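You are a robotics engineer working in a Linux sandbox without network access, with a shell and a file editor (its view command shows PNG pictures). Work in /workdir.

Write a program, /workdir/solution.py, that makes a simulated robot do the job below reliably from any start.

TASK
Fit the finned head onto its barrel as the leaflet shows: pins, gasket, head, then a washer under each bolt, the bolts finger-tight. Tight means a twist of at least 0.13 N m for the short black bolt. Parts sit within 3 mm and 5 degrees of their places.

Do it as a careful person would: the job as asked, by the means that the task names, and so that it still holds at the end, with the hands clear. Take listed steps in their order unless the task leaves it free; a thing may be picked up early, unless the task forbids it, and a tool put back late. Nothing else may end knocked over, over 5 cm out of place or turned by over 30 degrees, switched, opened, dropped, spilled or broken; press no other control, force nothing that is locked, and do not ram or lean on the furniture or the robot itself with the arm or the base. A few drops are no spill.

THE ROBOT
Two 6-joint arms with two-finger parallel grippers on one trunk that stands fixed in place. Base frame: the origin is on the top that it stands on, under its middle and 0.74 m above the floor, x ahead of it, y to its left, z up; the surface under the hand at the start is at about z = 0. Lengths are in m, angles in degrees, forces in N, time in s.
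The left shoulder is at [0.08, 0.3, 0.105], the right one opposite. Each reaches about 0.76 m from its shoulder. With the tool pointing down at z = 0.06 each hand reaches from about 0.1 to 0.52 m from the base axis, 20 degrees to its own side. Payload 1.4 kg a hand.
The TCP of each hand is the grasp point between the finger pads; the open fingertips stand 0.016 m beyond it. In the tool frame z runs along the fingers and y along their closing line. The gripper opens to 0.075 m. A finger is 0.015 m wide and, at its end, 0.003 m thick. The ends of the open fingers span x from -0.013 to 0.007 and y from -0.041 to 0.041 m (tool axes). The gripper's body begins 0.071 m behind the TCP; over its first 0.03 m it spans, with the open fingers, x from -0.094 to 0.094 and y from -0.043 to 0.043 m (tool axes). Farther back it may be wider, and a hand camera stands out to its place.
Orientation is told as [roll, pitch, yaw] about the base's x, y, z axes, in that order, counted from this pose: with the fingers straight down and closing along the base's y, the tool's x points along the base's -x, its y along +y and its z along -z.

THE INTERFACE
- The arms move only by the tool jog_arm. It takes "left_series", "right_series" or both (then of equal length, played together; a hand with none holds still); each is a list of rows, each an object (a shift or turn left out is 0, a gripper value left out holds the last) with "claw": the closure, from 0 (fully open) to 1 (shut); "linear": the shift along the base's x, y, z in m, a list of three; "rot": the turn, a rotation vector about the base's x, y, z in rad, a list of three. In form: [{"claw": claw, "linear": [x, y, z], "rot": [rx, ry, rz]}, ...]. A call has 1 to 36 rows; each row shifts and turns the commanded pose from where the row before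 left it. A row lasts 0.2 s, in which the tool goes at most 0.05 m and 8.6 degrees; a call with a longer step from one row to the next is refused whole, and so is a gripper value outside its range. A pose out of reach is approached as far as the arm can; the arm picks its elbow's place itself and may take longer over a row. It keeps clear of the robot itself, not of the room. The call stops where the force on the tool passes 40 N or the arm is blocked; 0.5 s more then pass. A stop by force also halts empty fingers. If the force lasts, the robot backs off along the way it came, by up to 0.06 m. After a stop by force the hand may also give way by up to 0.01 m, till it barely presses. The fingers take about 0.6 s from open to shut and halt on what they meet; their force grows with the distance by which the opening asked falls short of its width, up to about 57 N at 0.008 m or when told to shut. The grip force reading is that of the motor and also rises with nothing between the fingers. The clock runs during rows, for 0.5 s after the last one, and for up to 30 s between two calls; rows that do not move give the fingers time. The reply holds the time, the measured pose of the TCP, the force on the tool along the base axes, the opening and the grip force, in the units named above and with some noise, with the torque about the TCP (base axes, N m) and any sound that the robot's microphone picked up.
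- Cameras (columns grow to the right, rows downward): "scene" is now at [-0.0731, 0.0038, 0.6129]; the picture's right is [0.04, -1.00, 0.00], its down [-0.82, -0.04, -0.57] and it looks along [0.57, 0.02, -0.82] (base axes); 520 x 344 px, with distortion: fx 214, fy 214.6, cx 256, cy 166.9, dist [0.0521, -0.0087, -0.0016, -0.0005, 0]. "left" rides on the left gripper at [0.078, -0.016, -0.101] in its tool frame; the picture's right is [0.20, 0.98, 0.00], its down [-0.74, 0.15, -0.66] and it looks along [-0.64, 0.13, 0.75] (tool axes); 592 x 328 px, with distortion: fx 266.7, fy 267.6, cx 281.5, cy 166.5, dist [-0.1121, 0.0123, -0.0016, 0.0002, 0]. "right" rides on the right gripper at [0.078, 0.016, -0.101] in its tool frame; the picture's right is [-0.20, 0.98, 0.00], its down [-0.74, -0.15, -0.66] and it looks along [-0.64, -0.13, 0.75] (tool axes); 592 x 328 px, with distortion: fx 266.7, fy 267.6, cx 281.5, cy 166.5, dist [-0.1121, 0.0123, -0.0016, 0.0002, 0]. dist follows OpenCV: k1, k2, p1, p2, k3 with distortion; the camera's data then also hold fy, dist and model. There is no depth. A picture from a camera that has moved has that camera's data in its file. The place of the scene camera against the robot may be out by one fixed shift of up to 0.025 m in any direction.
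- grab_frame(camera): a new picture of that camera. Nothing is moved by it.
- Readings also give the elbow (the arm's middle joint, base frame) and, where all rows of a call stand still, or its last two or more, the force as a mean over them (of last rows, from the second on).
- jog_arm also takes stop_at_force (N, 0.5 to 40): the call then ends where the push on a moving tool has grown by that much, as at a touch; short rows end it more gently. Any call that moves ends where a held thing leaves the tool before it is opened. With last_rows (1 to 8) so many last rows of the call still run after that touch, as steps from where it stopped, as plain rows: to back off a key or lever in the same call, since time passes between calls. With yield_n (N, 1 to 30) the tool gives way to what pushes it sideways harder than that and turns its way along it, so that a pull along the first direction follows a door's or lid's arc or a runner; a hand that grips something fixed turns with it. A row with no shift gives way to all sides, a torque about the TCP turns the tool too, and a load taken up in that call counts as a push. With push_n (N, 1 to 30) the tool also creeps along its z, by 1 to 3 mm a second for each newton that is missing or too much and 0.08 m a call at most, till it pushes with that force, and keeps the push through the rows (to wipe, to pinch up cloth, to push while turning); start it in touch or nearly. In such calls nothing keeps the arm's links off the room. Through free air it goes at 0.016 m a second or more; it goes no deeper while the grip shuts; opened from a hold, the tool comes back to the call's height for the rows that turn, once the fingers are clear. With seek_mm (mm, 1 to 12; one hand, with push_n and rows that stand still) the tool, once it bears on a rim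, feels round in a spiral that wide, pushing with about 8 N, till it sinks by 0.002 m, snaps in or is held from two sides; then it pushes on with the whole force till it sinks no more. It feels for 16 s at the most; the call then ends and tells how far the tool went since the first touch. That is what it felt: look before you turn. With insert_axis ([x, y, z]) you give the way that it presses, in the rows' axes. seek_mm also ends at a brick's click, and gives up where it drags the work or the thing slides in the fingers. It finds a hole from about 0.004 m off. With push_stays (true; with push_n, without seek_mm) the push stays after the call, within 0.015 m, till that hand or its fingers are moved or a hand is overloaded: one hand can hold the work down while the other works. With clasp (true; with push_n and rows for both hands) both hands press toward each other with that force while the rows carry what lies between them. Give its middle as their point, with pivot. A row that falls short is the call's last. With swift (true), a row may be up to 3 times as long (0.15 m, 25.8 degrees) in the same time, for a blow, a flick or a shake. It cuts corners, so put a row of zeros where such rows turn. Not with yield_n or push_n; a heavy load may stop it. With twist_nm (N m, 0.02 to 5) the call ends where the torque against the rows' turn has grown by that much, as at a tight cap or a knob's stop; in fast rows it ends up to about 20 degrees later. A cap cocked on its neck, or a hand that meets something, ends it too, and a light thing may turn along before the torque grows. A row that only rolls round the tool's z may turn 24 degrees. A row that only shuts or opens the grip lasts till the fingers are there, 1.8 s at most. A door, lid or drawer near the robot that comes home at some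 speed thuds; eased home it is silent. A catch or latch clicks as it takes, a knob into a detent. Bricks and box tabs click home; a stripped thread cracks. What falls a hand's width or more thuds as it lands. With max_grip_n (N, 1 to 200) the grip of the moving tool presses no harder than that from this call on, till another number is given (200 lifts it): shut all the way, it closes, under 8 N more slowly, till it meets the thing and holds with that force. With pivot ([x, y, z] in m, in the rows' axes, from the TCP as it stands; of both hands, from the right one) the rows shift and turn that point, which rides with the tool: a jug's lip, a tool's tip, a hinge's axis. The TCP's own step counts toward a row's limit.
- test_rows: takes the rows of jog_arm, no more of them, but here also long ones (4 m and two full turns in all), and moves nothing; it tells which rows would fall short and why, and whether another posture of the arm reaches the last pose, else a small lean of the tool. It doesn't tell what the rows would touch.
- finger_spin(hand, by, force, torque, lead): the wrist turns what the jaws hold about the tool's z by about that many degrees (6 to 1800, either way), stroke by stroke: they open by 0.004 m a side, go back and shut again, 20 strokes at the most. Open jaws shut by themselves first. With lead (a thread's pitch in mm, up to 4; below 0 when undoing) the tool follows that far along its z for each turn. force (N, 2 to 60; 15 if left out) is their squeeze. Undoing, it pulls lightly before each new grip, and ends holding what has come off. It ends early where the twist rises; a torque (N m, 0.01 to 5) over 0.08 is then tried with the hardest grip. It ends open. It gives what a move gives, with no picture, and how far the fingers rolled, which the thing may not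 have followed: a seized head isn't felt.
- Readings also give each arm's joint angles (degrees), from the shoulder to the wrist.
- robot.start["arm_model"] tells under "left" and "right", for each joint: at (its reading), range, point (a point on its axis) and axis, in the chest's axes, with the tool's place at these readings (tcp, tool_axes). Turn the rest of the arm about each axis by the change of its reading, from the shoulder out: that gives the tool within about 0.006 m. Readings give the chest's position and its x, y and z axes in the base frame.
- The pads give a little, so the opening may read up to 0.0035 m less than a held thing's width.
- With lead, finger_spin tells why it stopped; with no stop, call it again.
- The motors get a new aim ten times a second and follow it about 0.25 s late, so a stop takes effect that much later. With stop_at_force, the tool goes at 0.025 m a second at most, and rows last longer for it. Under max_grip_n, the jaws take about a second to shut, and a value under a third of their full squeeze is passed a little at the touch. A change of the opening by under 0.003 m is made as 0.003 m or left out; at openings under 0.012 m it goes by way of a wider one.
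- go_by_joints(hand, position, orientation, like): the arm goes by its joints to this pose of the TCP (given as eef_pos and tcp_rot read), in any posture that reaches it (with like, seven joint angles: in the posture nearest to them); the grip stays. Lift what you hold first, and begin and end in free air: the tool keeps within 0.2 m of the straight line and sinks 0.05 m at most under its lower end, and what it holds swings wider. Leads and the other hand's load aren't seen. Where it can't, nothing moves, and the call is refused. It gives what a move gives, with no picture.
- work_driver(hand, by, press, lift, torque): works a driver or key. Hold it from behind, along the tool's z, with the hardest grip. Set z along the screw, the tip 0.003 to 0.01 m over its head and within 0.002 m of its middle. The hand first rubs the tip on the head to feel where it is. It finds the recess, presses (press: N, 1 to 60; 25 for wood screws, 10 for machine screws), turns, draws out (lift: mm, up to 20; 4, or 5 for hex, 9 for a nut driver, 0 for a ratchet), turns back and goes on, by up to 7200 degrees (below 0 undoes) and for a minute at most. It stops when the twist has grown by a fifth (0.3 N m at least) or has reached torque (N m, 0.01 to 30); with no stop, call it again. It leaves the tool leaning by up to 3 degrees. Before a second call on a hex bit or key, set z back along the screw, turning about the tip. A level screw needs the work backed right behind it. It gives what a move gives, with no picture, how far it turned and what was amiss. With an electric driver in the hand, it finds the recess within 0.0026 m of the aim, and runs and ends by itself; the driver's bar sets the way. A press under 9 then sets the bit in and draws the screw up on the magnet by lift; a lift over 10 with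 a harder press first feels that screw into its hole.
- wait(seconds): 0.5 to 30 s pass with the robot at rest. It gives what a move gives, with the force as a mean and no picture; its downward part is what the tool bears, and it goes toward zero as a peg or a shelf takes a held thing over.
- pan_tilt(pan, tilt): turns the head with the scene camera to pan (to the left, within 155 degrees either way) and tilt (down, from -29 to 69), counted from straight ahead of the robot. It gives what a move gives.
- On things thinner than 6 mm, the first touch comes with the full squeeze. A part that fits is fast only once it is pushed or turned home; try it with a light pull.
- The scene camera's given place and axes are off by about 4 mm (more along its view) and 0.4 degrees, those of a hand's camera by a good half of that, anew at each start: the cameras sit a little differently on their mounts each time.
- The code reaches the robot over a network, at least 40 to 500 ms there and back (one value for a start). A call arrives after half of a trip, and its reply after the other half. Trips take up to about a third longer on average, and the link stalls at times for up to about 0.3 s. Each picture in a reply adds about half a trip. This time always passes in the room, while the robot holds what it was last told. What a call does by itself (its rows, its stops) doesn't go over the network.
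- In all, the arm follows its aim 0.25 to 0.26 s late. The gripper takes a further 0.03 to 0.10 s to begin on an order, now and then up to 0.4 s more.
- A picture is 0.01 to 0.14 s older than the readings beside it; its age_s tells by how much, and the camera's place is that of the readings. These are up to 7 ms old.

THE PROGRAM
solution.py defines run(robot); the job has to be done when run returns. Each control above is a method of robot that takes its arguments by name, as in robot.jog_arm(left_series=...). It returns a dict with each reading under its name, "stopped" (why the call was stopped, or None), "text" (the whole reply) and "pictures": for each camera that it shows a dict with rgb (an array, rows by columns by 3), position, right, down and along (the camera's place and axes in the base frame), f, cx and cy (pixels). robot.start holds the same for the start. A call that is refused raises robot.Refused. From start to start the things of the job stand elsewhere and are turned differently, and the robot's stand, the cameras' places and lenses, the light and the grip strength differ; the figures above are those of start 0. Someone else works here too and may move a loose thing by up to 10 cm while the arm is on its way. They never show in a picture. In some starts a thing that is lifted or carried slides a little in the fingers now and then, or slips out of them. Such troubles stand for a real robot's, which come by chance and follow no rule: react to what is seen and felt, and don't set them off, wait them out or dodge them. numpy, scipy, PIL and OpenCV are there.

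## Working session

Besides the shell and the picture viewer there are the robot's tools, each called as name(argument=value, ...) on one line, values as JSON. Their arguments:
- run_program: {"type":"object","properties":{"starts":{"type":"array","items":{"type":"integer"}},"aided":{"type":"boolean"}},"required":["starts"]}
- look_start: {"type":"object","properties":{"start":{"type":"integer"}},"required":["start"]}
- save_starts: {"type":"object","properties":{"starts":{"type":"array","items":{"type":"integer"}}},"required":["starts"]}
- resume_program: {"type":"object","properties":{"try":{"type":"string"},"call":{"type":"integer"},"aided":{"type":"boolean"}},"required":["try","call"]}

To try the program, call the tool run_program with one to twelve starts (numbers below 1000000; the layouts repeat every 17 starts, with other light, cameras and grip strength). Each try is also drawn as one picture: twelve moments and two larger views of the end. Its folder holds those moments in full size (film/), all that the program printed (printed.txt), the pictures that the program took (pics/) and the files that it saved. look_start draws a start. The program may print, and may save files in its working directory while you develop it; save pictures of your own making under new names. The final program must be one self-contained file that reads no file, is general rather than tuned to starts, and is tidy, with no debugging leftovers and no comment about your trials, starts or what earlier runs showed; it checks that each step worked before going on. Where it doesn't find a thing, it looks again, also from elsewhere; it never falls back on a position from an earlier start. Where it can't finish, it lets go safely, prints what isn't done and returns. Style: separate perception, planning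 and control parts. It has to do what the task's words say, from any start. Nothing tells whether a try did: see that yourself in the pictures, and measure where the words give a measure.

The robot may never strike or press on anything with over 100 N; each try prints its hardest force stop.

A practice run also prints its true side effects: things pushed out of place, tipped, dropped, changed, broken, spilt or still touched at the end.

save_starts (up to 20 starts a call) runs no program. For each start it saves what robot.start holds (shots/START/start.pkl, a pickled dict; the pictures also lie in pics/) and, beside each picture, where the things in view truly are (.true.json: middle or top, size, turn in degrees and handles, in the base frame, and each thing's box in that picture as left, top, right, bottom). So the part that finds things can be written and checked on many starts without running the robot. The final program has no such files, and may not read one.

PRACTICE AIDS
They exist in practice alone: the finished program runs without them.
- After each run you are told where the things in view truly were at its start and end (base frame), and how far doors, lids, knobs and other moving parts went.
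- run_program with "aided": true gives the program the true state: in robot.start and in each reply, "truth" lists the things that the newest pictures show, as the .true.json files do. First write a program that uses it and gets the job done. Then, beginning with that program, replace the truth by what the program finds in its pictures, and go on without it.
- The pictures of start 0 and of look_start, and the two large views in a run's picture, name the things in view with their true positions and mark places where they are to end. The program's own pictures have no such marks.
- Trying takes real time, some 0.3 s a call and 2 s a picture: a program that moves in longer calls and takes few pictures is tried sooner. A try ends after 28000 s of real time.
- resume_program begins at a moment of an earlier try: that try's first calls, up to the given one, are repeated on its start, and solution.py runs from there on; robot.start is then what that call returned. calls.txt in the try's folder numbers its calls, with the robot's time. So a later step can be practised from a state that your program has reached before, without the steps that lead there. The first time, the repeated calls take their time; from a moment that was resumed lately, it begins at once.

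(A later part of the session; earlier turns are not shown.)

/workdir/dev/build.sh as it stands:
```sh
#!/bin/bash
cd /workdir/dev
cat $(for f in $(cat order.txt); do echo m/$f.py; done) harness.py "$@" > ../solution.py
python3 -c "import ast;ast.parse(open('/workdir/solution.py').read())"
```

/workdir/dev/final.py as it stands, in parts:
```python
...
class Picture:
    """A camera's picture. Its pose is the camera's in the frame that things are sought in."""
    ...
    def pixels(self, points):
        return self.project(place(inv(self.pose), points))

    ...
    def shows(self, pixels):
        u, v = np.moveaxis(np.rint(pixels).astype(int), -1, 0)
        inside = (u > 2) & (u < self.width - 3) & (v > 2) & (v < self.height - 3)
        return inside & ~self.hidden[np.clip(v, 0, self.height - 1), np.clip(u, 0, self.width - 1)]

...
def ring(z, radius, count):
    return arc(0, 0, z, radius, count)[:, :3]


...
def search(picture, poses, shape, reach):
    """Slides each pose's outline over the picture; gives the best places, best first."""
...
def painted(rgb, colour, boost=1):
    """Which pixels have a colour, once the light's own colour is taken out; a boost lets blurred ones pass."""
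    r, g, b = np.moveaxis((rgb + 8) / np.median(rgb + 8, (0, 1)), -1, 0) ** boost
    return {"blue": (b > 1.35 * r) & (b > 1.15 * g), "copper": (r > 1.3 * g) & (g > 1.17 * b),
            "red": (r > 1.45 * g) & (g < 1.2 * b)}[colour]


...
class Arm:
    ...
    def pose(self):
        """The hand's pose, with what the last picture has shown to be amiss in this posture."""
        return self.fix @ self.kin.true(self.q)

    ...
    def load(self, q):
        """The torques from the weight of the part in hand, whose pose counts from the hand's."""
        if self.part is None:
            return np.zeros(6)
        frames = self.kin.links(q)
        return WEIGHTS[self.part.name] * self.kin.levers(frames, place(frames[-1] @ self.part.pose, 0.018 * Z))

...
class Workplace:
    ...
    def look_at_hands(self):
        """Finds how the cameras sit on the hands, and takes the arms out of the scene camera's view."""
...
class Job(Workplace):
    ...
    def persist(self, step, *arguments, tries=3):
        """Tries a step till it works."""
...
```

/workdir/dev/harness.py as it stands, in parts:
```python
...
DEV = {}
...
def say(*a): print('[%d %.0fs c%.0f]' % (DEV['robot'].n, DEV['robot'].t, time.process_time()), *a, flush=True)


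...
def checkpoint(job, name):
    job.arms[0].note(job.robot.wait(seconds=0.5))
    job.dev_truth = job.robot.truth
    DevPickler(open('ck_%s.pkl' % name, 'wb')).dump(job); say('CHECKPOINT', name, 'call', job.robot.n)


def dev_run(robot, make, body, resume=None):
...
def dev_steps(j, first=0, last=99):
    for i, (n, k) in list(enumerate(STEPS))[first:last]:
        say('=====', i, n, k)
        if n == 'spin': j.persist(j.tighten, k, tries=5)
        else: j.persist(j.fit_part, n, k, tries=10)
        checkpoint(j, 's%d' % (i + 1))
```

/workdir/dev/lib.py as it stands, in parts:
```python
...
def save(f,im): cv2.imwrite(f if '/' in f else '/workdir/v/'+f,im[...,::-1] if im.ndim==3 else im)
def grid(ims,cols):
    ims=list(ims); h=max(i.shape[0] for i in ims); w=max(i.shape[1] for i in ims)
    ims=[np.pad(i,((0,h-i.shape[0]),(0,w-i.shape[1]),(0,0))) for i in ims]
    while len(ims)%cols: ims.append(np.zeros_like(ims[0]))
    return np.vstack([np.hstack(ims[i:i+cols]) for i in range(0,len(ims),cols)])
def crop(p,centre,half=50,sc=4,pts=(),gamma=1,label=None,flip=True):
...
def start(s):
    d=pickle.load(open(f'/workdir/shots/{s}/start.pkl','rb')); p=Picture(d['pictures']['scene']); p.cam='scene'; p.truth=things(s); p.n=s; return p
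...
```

View /workdir/runs/053_start160/film.png

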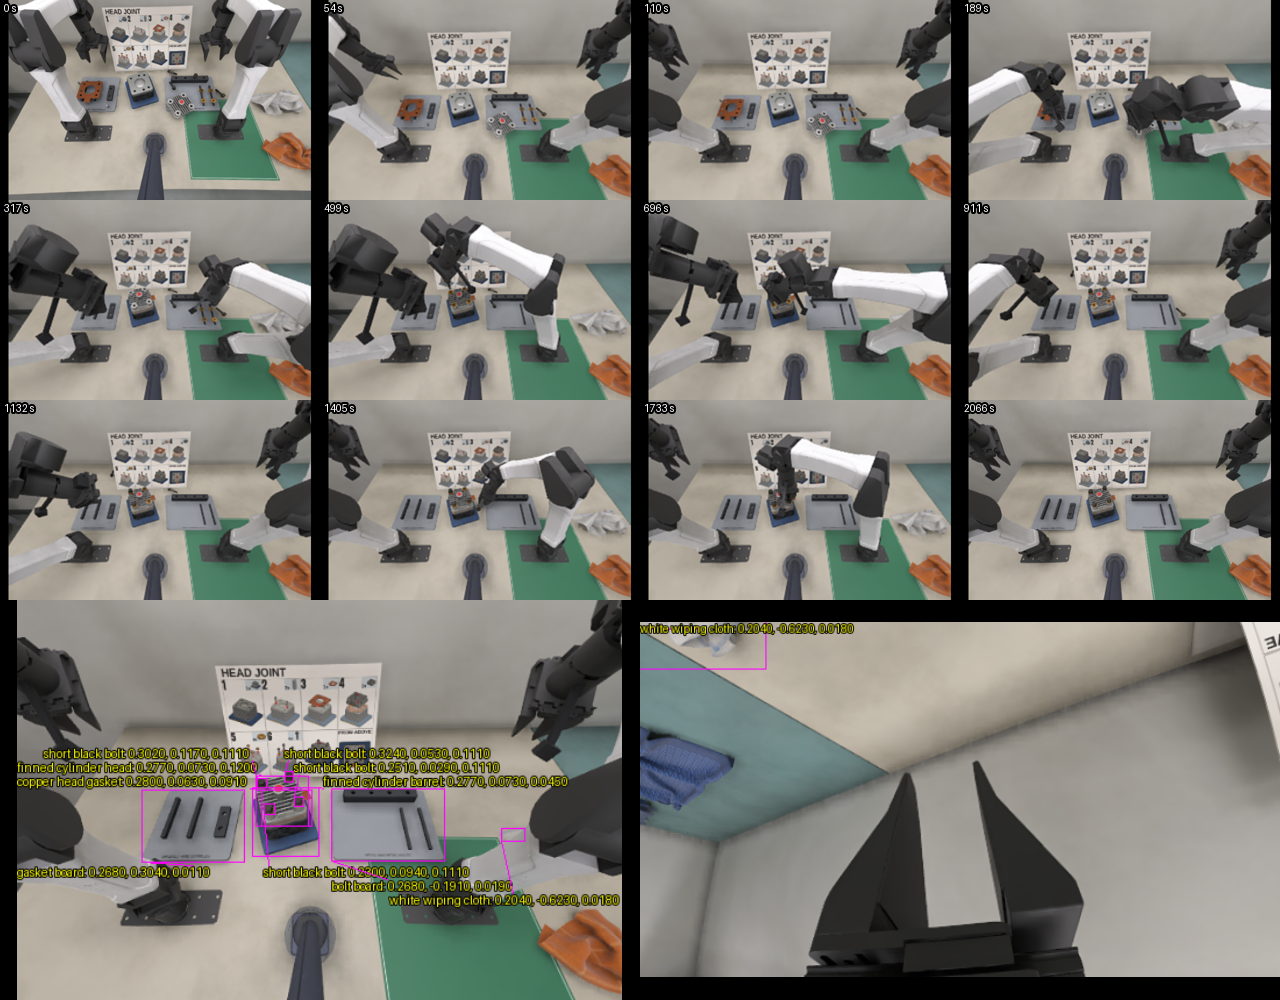

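```bash
cd /workdir/dev; ls ../runs/053_start156/pics | sed -n '1,6p'; cat ../runs/053_start156/pics/$(ls ../runs/053_start156/pics | grep json | tail -1) 2>/dev/null | head -c 600; echo; awk '{print $4}' ../runs/053_start156/calls.txt | cut -c1 | tr -d '\n' | fold -w 200; echo; echo;  awk '{print $4}' ../runs/053_start160/calls.txt | cut -c1 | tr -d '\n' | fold -w 200
```

```text
000_left.json
000_left.png
000_right.json
000_right.png
000_scene.json
000_scene.png
{"position": [0.0843, 0.1616, 0.2587], "right": [-0.0366, 0.9966, -0.0729], "down": [0.4881, 0.0816, 0.8689], "along": [0.872, -0.0039, -0.4895], "f": 266.7, "cx": 281.5, "cy": 166.5, "fy": 267.6, "dist": [-0.1121, 0.0123, -0.0016, 0.0002, 0], "model": "radial", "age_s": 0.031}
gjgjggjgjgpgjgjgjgjgjgjjgjgjgjgjjgjgjgjgjgjgjgjgjgjpgjgjgjjjjjjjgjggjjggjjjjggjgjgjjjjjjgjggjjggjjjjjggjggjjjjggjgjgjjjjjgjggjggjjjjggjjjgjgjjjjjjjjjjgjjgjjjjgjgjgjjjjjjgjjjjjjjjjgjjjgjgjgjjjjjjgjjgjj
jgjjgjgjjjjjjjgjjjjgjjjgjjjgjgjgjjjjjjjgjjgjjjgjgjgjjjjjjgjjggjjjjggjggjjggjjjjjjjggjgjgjjjjjjjgjjjjjjjgjgjjjjjjgjjggjjjjjjjjjjjggjggjjjjjjjggjgjgjjjjjjjjjjgjjjjjjjjgjgjjjjjgjjggjjjjjjjjggjjggjjjjjjjg
gjgjgjjjjjjjjjgjjjjjjjjgjgjjjjjjjjjgjjjgjgjjjjjjjgjjgjjjjjjjjjjjjjjjjjjjjjjjjjjjjjjjjjjjjjjjjjjjjjjjjjjgjgjjjjjjjjjjjjjjjjjjjjjjjjjjjjjjjjjjjjjjjjjjjjjjjjjjjjjjjjjjjjjjjjjjjjjjjjjjjjjjjjjjjjjjjjjjjjjj
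jjjjjjjjjjjjjjjjjjjjjjjjjjjjjjjjjjjjjjjjjjjjjjjjjjjjjgjgjjjjjjjjjjjjjjjjjjjjjjjjjjjjjjjjjjjjjjjjjjjjjjjjjjjjgjjjgjjjjjjjjjjjjjjjjjjjjjjjjjjjjjjjjjjjjjjjjjjjjjjjjjjjjjjjjjjjjjjjjjjjjjjjjjjjjjjjjjjjjjjj
jjjjjjjjjjjjjjjjjjjjjjjjjjjjjjjjjjjjjjjjjjjjjjjjjjjjjjjjjjjjjjjjjjjjjjjjjjjjjjjjjjjjgjgjjjjjjjjjjjjjjjjjjjjjjjjjjjjjjjjjjjjjgj

gjgjggjgjgpgjgjgjgjgjgjgjgjgjgjjgjgjgjgjgjgjgjgjgjpgjgjgjgjjjjjgjggjjggjjjjggjgjgjjjjgjggjjjjggjjggjjjjggjgjgjjjjgjggjjggjjjjggjgjgjjjjjgjjggjjjjjjjjjggjjjjggjgjgjjjjjgjgjjjgjgjgjjjjjjgjjjjgjjjgjgjgjj
jjjgjjgjjgjjjgjgjgjjjjjjjjgjjgjjjgjgjgjjjjjjjgjggjjjjjggjggjjjjjjjggjjgjgjjjjjjjjjjjgjgjgjgjjjjjjjjjgjjggjjjjjjjjjjjggjjjjjjjjjjggjjjjjjjjjjggjjjjjjjjjjggjjjjjjjjjjggjjggggjjjjjjjjjjjggjjjjjjjjjjggjjj
jjjggjjjjjjjjjjggjjjjjjjjjjggjjjjjjjgjjjjjjjgjgjgjgjjjjjjjjjjgjgjjjgjjgjgjgjgjgjgjgjgjgjgjgjgjgjgjgjgjgjgjgjgjgjgjgjgjjjjjgjjjjjjjjgjgjjjjjjjjgjjggjjggjjjgjjjggjgjgjgjjjjjjjjgjjjjjjjjgjgjjjjjjjjjgjggj
ggjjjgjjjggjgjgjjjjjgjjjjjjjgjgjjjgjgjgjjjgjjgjgjgjgjjgjgjjgjgjjjjjjjjjgjjjjjjjgjgjjjjjgjggjjjggjjjgjjjggjgjgjjjjjjjjjjjjjjjjjjjjjjjjjjjjjjjjjjjjjjjjjjjjjjjjgjjgjjjjjjjjjjjjjjjjjjjjjjjjjjjjjjjjjjjjjjj
jjjjjjjjjjjjjjgjjgjjjjjjjjjjjjjjjjjjjjjjjjjjjjjjjjjjjjjjjjjjjjjjjjjjjjjjjjgjgjjjjjjjjjjjjjjjjjjjjjjjjjjjjjjjjjjjjjjjjjgjjgjjjjjjjjgj
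```

```bash
cd /workdir/dev; cat > b5.py <<'E'
import glob,re,numpy as np
rows=[]
for f in sorted(glob.glob('/workdir/runs/0[45]*/out.txt')):
    cur=None
    for l in open(f):
        if '===== ' in l:
            if cur and cur['tw']: rows.append(cur)
            cur={'f':f.split('/')[-2],'tw':[],'st':[],'spin':''} if 'spin' in l else None
        elif cur is not None:
            if 'SPIN' in l: cur['spin']=l.split('SPIN')[1].strip()
            m=re.search(r'twist (-?[\d.]+)',l)
            if m: cur['tw'].append(float(m.group(1)))
            m=re.search(r'stroke (\d+) w [\d.]+ Tz (-?[\d.]+)',l)
            if m: cur['st'].append((int(m.group(1)),float(m.group(2))))
    if cur and cur['tw']: rows.append(cur)
print(len(rows))
base=np.array([np.median([t for _,t in r['st']]) for r in rows if r['st']])
print('median stroke Tz percentiles',np.percentile(base,[0,10,50,90,99,100]))
rows=[r for r in rows if r['st']]
rows.sort(key=lambda r:-np.median([t for _,t in r['st']]))
for r in rows[:12]+rows[60:64]+rows[-4:]: print(r['f'],r['spin'],'base %.2f'%np.median([t for _,t in r['st']]),r['st'][-1][0],len(r['tw']),r['tw'][-9:])
E
python3 b5.py
```

```text
169
median stroke Tz percentiles [0.025 0.035 0.045 0.06  0.065 0.07 ]
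050_start120 left cost 1.1 20 120.0 base 0.07 1680 1 [0.48]
045_start52 left cost 1.1 20 120.0 base 0.07 1680 1 [0.43]
047_start89 left cost 1.4 27 120.0 base 0.07 1680 7 [0.27, 0.19, 0.12, 0.02, -0.13, 0.0, 0.49]
047_start95 left cost 0.9 13 120.0 base 0.07 1680 7 [0.24, 0.16, 0.08, -0.03, -0.13, 0.06, 0.48]
050_start117 right cost 0.9 13 120.0 base 0.07 1680 1 [0.52]
041_start42 left cost 0.6 6 120.0 base 0.06 1680 1 [0.31]
041_start47 right cost 1.2 20 120.0 base 0.06 1680 6 [0.16, 0.09, 0.06, -0.1, 0.3, 0.56]
045_start55 left cost 1.4 27 120.0 base 0.06 1680 7 [0.24, 0.21, 0.11, 0.07, -0.04, -0.12, 0.38]
045_start60 left cost 1.4 27 120.0 base 0.06 1680 1 [0.49]
046_start59 left cost 0.6 6 120.0 base 0.06 1680 1 [0.37]
046_start62 left cost 1.1 20 120.0 base 0.06 1680 1 [0.51]
046_start62 left cost 0.7 6 120.0 base 0.06 1680 6 [0.25, 0.22, 0.07, -0.03, 0.03, 0.35]
047_start90 left cost 0.9 13 120.0 base 0.05 1680 5 [0.09, 0.0, -0.19, 0.14, 0.48]
047_start96 right cost 0.9 13 120.0 base 0.05 1680 6 [0.2, 0.11, 0.02, -0.14, 0.14, 0.51]
047_start99 left cost 1.1 20 120.0 base 0.05 1680 1 [0.33]
050_start112 left cost 0.9 13 120.0 base 0.05 1680 6 [0.15, 0.03, 0.0, -0.16, 0.18, 0.49]
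050_start114 left cost 0.9 13 120.0 base 0.03 1680 6 [0.29, 0.19, 0.09, 0.0, -0.06, 0.36]
050_start121 left cost 0.9 13 120.0 base 0.03 1680 1 [0.44]
050_start121 left cost 1.2 20 120.0 base 0.03 1680 4 [0.0, -0.07, -0.06, 0.5]
046_start63 left cost 1.2 20 120.0 base 0.03 1680 1 [0.44]
```

```bash
cd /workdir/dev; python3 - <<'E'
import numpy as np
L=[l.split() for l in open('/workdir/runs/053_start156/calls.txt')]
t=np.array([float(l[1]) for l in L]); d=np.diff(t,prepend=0)
s=''
for i in range(445,len(L)):
    s+=('G' if L[i][3][0]=='g' else '')+('%.0f'%(d[i]*10))+' '
print(s)
E
grep -h -A60 "===== 12" ../runs/050_start120/out.txt | cut -c1-140 | head -24
```

```text
29 12 18 32 G3 76 48 G3 25 38 34 17 38 35 17 40 34 17 38 35 16 43 34 16 39 34 16 39 34 16 41 34 17 38 34 16 16 38 35 16 38 35 16 16 40 35 16 39 36 16 38 34 16 20 13 13 18 32 G3 43 G3 26 16 38 34 16 40 34 16 16 36 34 16 16 36 35 16 17 37 35 17 15 37 35 16 16 38 34 17 16 40 35 16 16 38 35 16 16 36 34 17 15 37 34 17 17 36 34 16 17 37 35 17 16 37 34 16 18 20 12 11 13 12 12 12 12 12 13 13 13 12 12 12 12 12 12 13 14 12 34 17 18 18 12 13 12 13 12 12 12 13 13 12 13 12 12 14 11 12 12 12 13 12 35 16 16 20 13 12 13 13 12 12 14 12 12 12 13 12 11 14 12 13 12 13 12 12 33 16 17 18 13 12 12 13 13 13 12 12 13 12 12 12 12 18 12 22 33 G3 56 G2 26 16 16 17 38 35 17 16 38 34 17 16 36 34 16 17 36 34 17 16 37 34 18 17 38 32 16 17 36 32 25 16 18 36 34 17 16 36 34 16 16 37 35 24 16 16 36 34 16 16 21 18 G10 24 25 41 G3 28 21 11 12 13 12 13 12 11 13 13 14 12 12 12 12 12 13 12 13 13 12 34 16 40 34 17 20 13 12 12 12 12 12 13 13 12 13 12 13 13 11 13 13 12 12 12 13 34 18 20 12 12 12 13 12 12 13 12 12 12 12 12 13 12 12 12 13 13 11 12 35 16 21 12 13 12 13 13 12 12 12 12 13 12 12 12 12 12 12 12 13 13 13 34 17 22 12 12 12 12 12 12 13 12 12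 13 12 12 12 13 13 13 12 12 13 12 34 16 23 11 13 12 12 12 12 13 12 12 12 13 12 13 12 13 12 12 15 12 12 34 17 22 13 12 13 12 13 12 12 14 13 12 12 12 12 12 12 13 12 13 12 12 34 16 23 12 12 12 19 33 G3 33 G3 25 38 35 38 34 38 34 40 35 38 35 40 33 38 34 38 35 38 35 38 35 40 32 40 34 38 34 38 35 25 12 13 16 13 12 19 32 G3 45 
[394 768s c78] ===== 12 spin 0
[394 768s c79] SPIN right cost 0.9 13 120.0
[400 786s c79]    stroke 120 w 0.0162 Tz 0.07 [ 0.11 -1.26  0.37] F [1.2 0.1 0.2]
[403 795s c79]    stroke 240 w 0.0162 Tz 0.04 [ 2.09 -0.99 -0.01] F [ 0.8 -0.9  0.5]
[406 803s c79]    stroke 360 w 0.0162 Tz 0.05 [ 2.13 -0.99 -0.08] F [ 1.1 -1.4  2. ]
[409 811s c79]    stroke 480 w 0.0162 Tz 0.04 [ 1.47 -1.13 -0.39] F [ 1.2 -1.9  0. ]
[412 820s c79]    stroke 600 w 0.0162 Tz 0.03 [ 0.43 -1.22 -0.19] F [ 1.7 -0.9  0.4]
[415 829s c79]    stroke 720 w 0.0162 Tz 0.05 [ 1.08 -1.14  0.3 ] F [ 0.  -0.3 -0.6]
[418 837s c79]    stroke 840 w 0.0162 Tz 0.07 [ 0.95 -0.76  0.03] F [-0.4 -1.3  0.5]
[421 846s c79]    stroke 960 w 0.0162 Tz 0.04 [ 1.42 -1.09  0.46] F [ 0.1 -1.1  1. ]
[424 855s c79]    stroke 1080 w 0.0162 Tz 0.02 [ 0.92 -1.22  0.39] F [-0.8 -2.  -0.5]
[427 863s c79]    stroke 1200 w 0.0162 Tz 0.02 [ 1.14 -1.23  0.78] F [-0.9 -0.5 -0.3]
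[430 872s c79]    stroke 1320 w 0.0162 Tz 0.01 [ 0.72 -1.35 -0.28] F [ 1.1 -1.  -0.8]
[433 880s c79]    stroke 1440 w 0.0162 Tz 0.03 [ 1.41 -0.77  0.31] F [ 0.6 -1.   0. ]
[436 888s c79]    stroke 1560 w 0.0162 Tz 0.01 [ 1.21 -1.36  0.1 ] F [ 0.3 -0.9  0.2]
[439 898s c79]    stroke 1680 w 0.0184 Tz 0.13 [-1.77 -0.87  0.27] F [-0.5 -0.4  0. ]
[445 908s c80]       twist 0.12 0.018
[446 909s c80]       twist 0.02 0.0176
[447 910s c80]       twist -0.06 0.0166
[448 911s c80]       twist -0.07 0.0158
[449 912s c80]       twist 0.41 0.0158
[453 918s c80]    inspect bolt score 0.43 shown 1.00 [-0.51 -1.15 -0.15  0.4  -0.26  0.  ] {vs true [-0.4 -1.6  0.8] tilt 0}
[454 920s c80] CHECKPOINT s13 call 454
[454 920s c80] ===== 13 spin 2
```

```bash
cd /workdir/dev; rm -f ../v/a.png; cat > chk.py <<'E'
# end check of unaided runs: the stack with the gasket on (pins), and at the end
from lib import *
import sys,re,os
B=eval(sys.argv[2]); ims=[]
for s,(x,y) in B.items():
    d='/workdir/runs/%s_start%d/pics/'%(sys.argv[1],s); best=(-1,None); P=[]
    for f in sorted(glob.glob(d+'*.json'),key=lambda f:int(os.path.basename(f).split('_')[0])):
        if 'scene' in f or 'true' in f: continue
        j=json.load(open(f)); j['rgb']=cv2.imread(f[:-5]+'.png')[...,::-1].copy(); p=Picture(j); p.cam='h'; p.n=int(os.path.basename(f).split('_')[0]); P.append(p)
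    c=np.array([x,y,.092]); sc=[]
    for p in P:
        pts=ring(0,.043,24)+c; uv=p.pixels(pts); ok=p.shows(uv)
        if ok.mean()<.9 or norm(p.pose[:3,3]-c)>.3: sc.append(0); continue
        m=painted(p.smooth,'copper'); sc.append(np.mean([m[int(v),int(u)] for u,v in uv[ok]]))
    k=max([i for i,v in enumerate(sc) if v>.7*max(sc)],key=lambda i:i if sc[i]>.85*max(sc) else -1)
    def cr(p,c):
        h=int(266*.08/norm(p.pose[:3,3]-c)); return cv2.resize(crop(p,c,h,110/h,gamma=.7,label='%d %d'%(s,p.n)),(220,220))
    c2=np.array([x,y,.125]); E=[p for p in P[-3:] if p.shows(p.pixels(c2))]
    ims+=[cr(P[k],c),cr(E[-1],c2),cr(E[0],c2)][:2]
save('a.png',grid(ims,6))
E
python3 chk.py 053 "{149:(.318,.015),150:(.406,.087),151:(.333,-.034),152:(.325,.096),153:(.321,.064),154:(.326,-.023),155:(.347,.069),156:(.218,.115),157:(.34,.033),158:(.316,.07),159:(.358,.019),160:(.277,.073)}"
```

```text
(no output)
```

View /workdir/v/a.png

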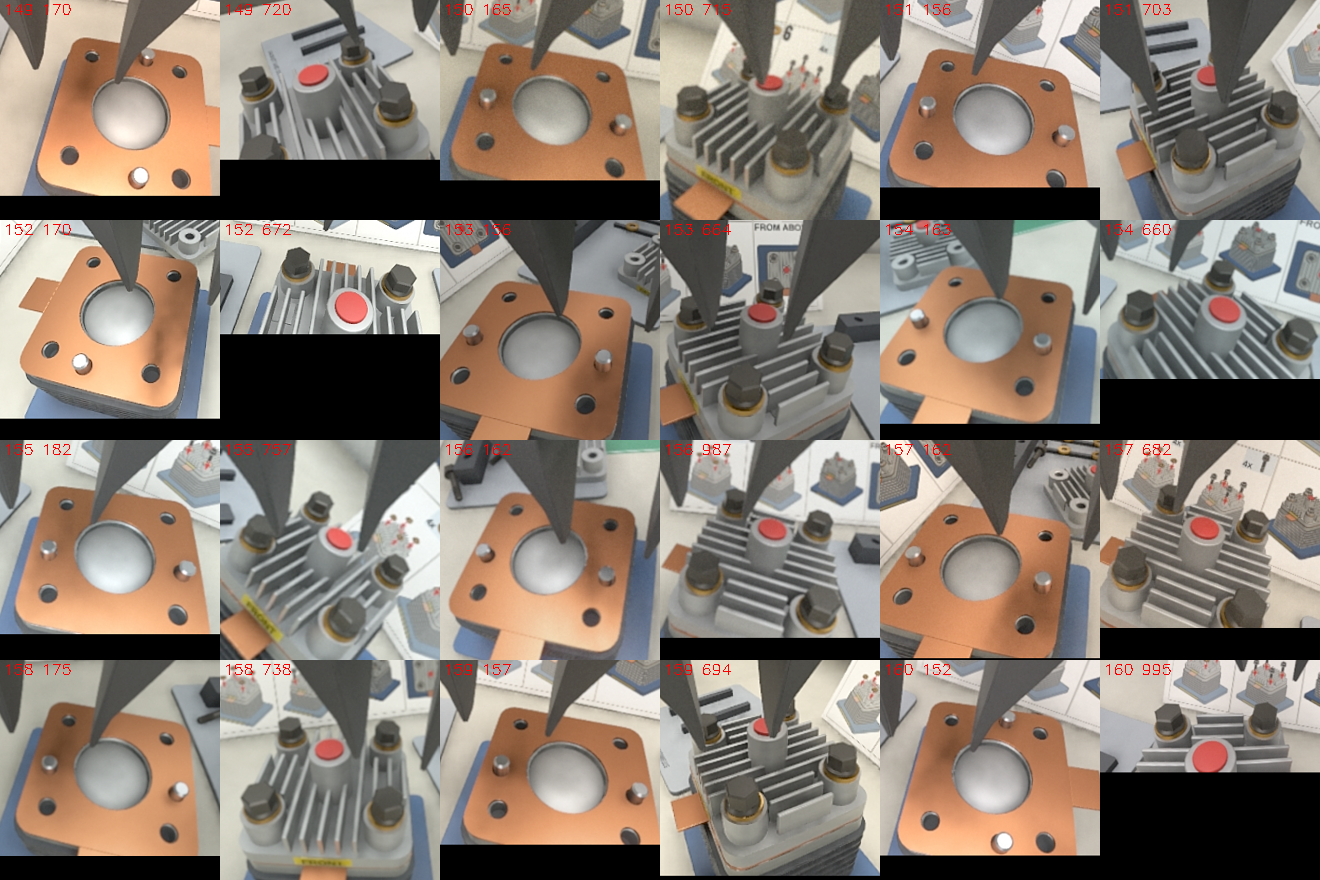

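```bash
cd /workdir/dev; cp -r m m_053; cat x18.py; cat > x20.py <<'E'


def body(j):
    DEV['max_calls'] = 1100
    seed = int(j.robot.start['left_eef_pos'][2] * 1e4 + j.robot.start['right_eef_pos'][2] * 1e8)
    DEV['rng'] = np.random.default_rng(seed)
    u = DEV['rng'].random()
    kind = 0 if u < 0.25 else 1 if u < 0.5 else 2
    DEV['allow'] = 16; DEV['p'] = 0.8; DEV['from'] = 0.2
    try:
        j.look_at_hands(); j.persist(j.survey)
        checkpoint(j, 's0')
        plain = any(norm(j.bench['barrel'].pose[:2, 3] - p) < 0.009 for p in ((.277, .073), (.347, .069)))
        DEV['drops'] = [] if plain else [['pin', 'gasket', 'gasket', 'washer', 'bolt'], ['pin', 'gasket', 'head', 'washer', 'washer'], ['bolt'] * 3][kind]
        say('DROPS', DEV['drops'])
        dev_steps(j, 0, 12 if plain else (10, 8, 12)[kind])
    except (Trouble, Failure) as e: say('GAVE UP', e)
    j.persist(j.clear_hands)


def run(robot): dev_run(robot, Job, body)
E
./build.sh x20.py; python3 -c "print([(s,s%17) for s in range(160,176)],155%17)"
```

```text
def body(j):
    DEV['max_calls'] = 1100
    seed = int(j.robot.start['left_eef_pos'][2] * 1e4 + j.robot.start['right_eef_pos'][2] * 1e8)
    DEV['rng'] = np.random.default_rng(seed)
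    kind = int(DEV['rng'].integers(2))
    DEV['drops'] = [['pin'] * 2 + ['washer'] * 3, ['bolt'] * 4][kind]; DEV['allow'] = 12; DEV['p'] = 0.7
    say('DROPS', DEV['drops'])
    try:
        j.look_at_hands(); j.persist(j.survey); checkpoint(j, 's0')
        dev_steps(j, 0, (8, 12)[kind])
    except (Trouble, Failure) as e: say('GAVE UP', e)
    j.persist(j.clear_hands)


def run(robot): dev_run(robot, Job, body)
[(160, 7), (161, 8), (162, 9), (163, 10), (164, 11), (165, 12), (166, 13), (167, 14), (168, 15), (169, 16), (170, 0), (171, 1), (172, 2), (173, 3), (174, 4), (175, 5)] 2
```

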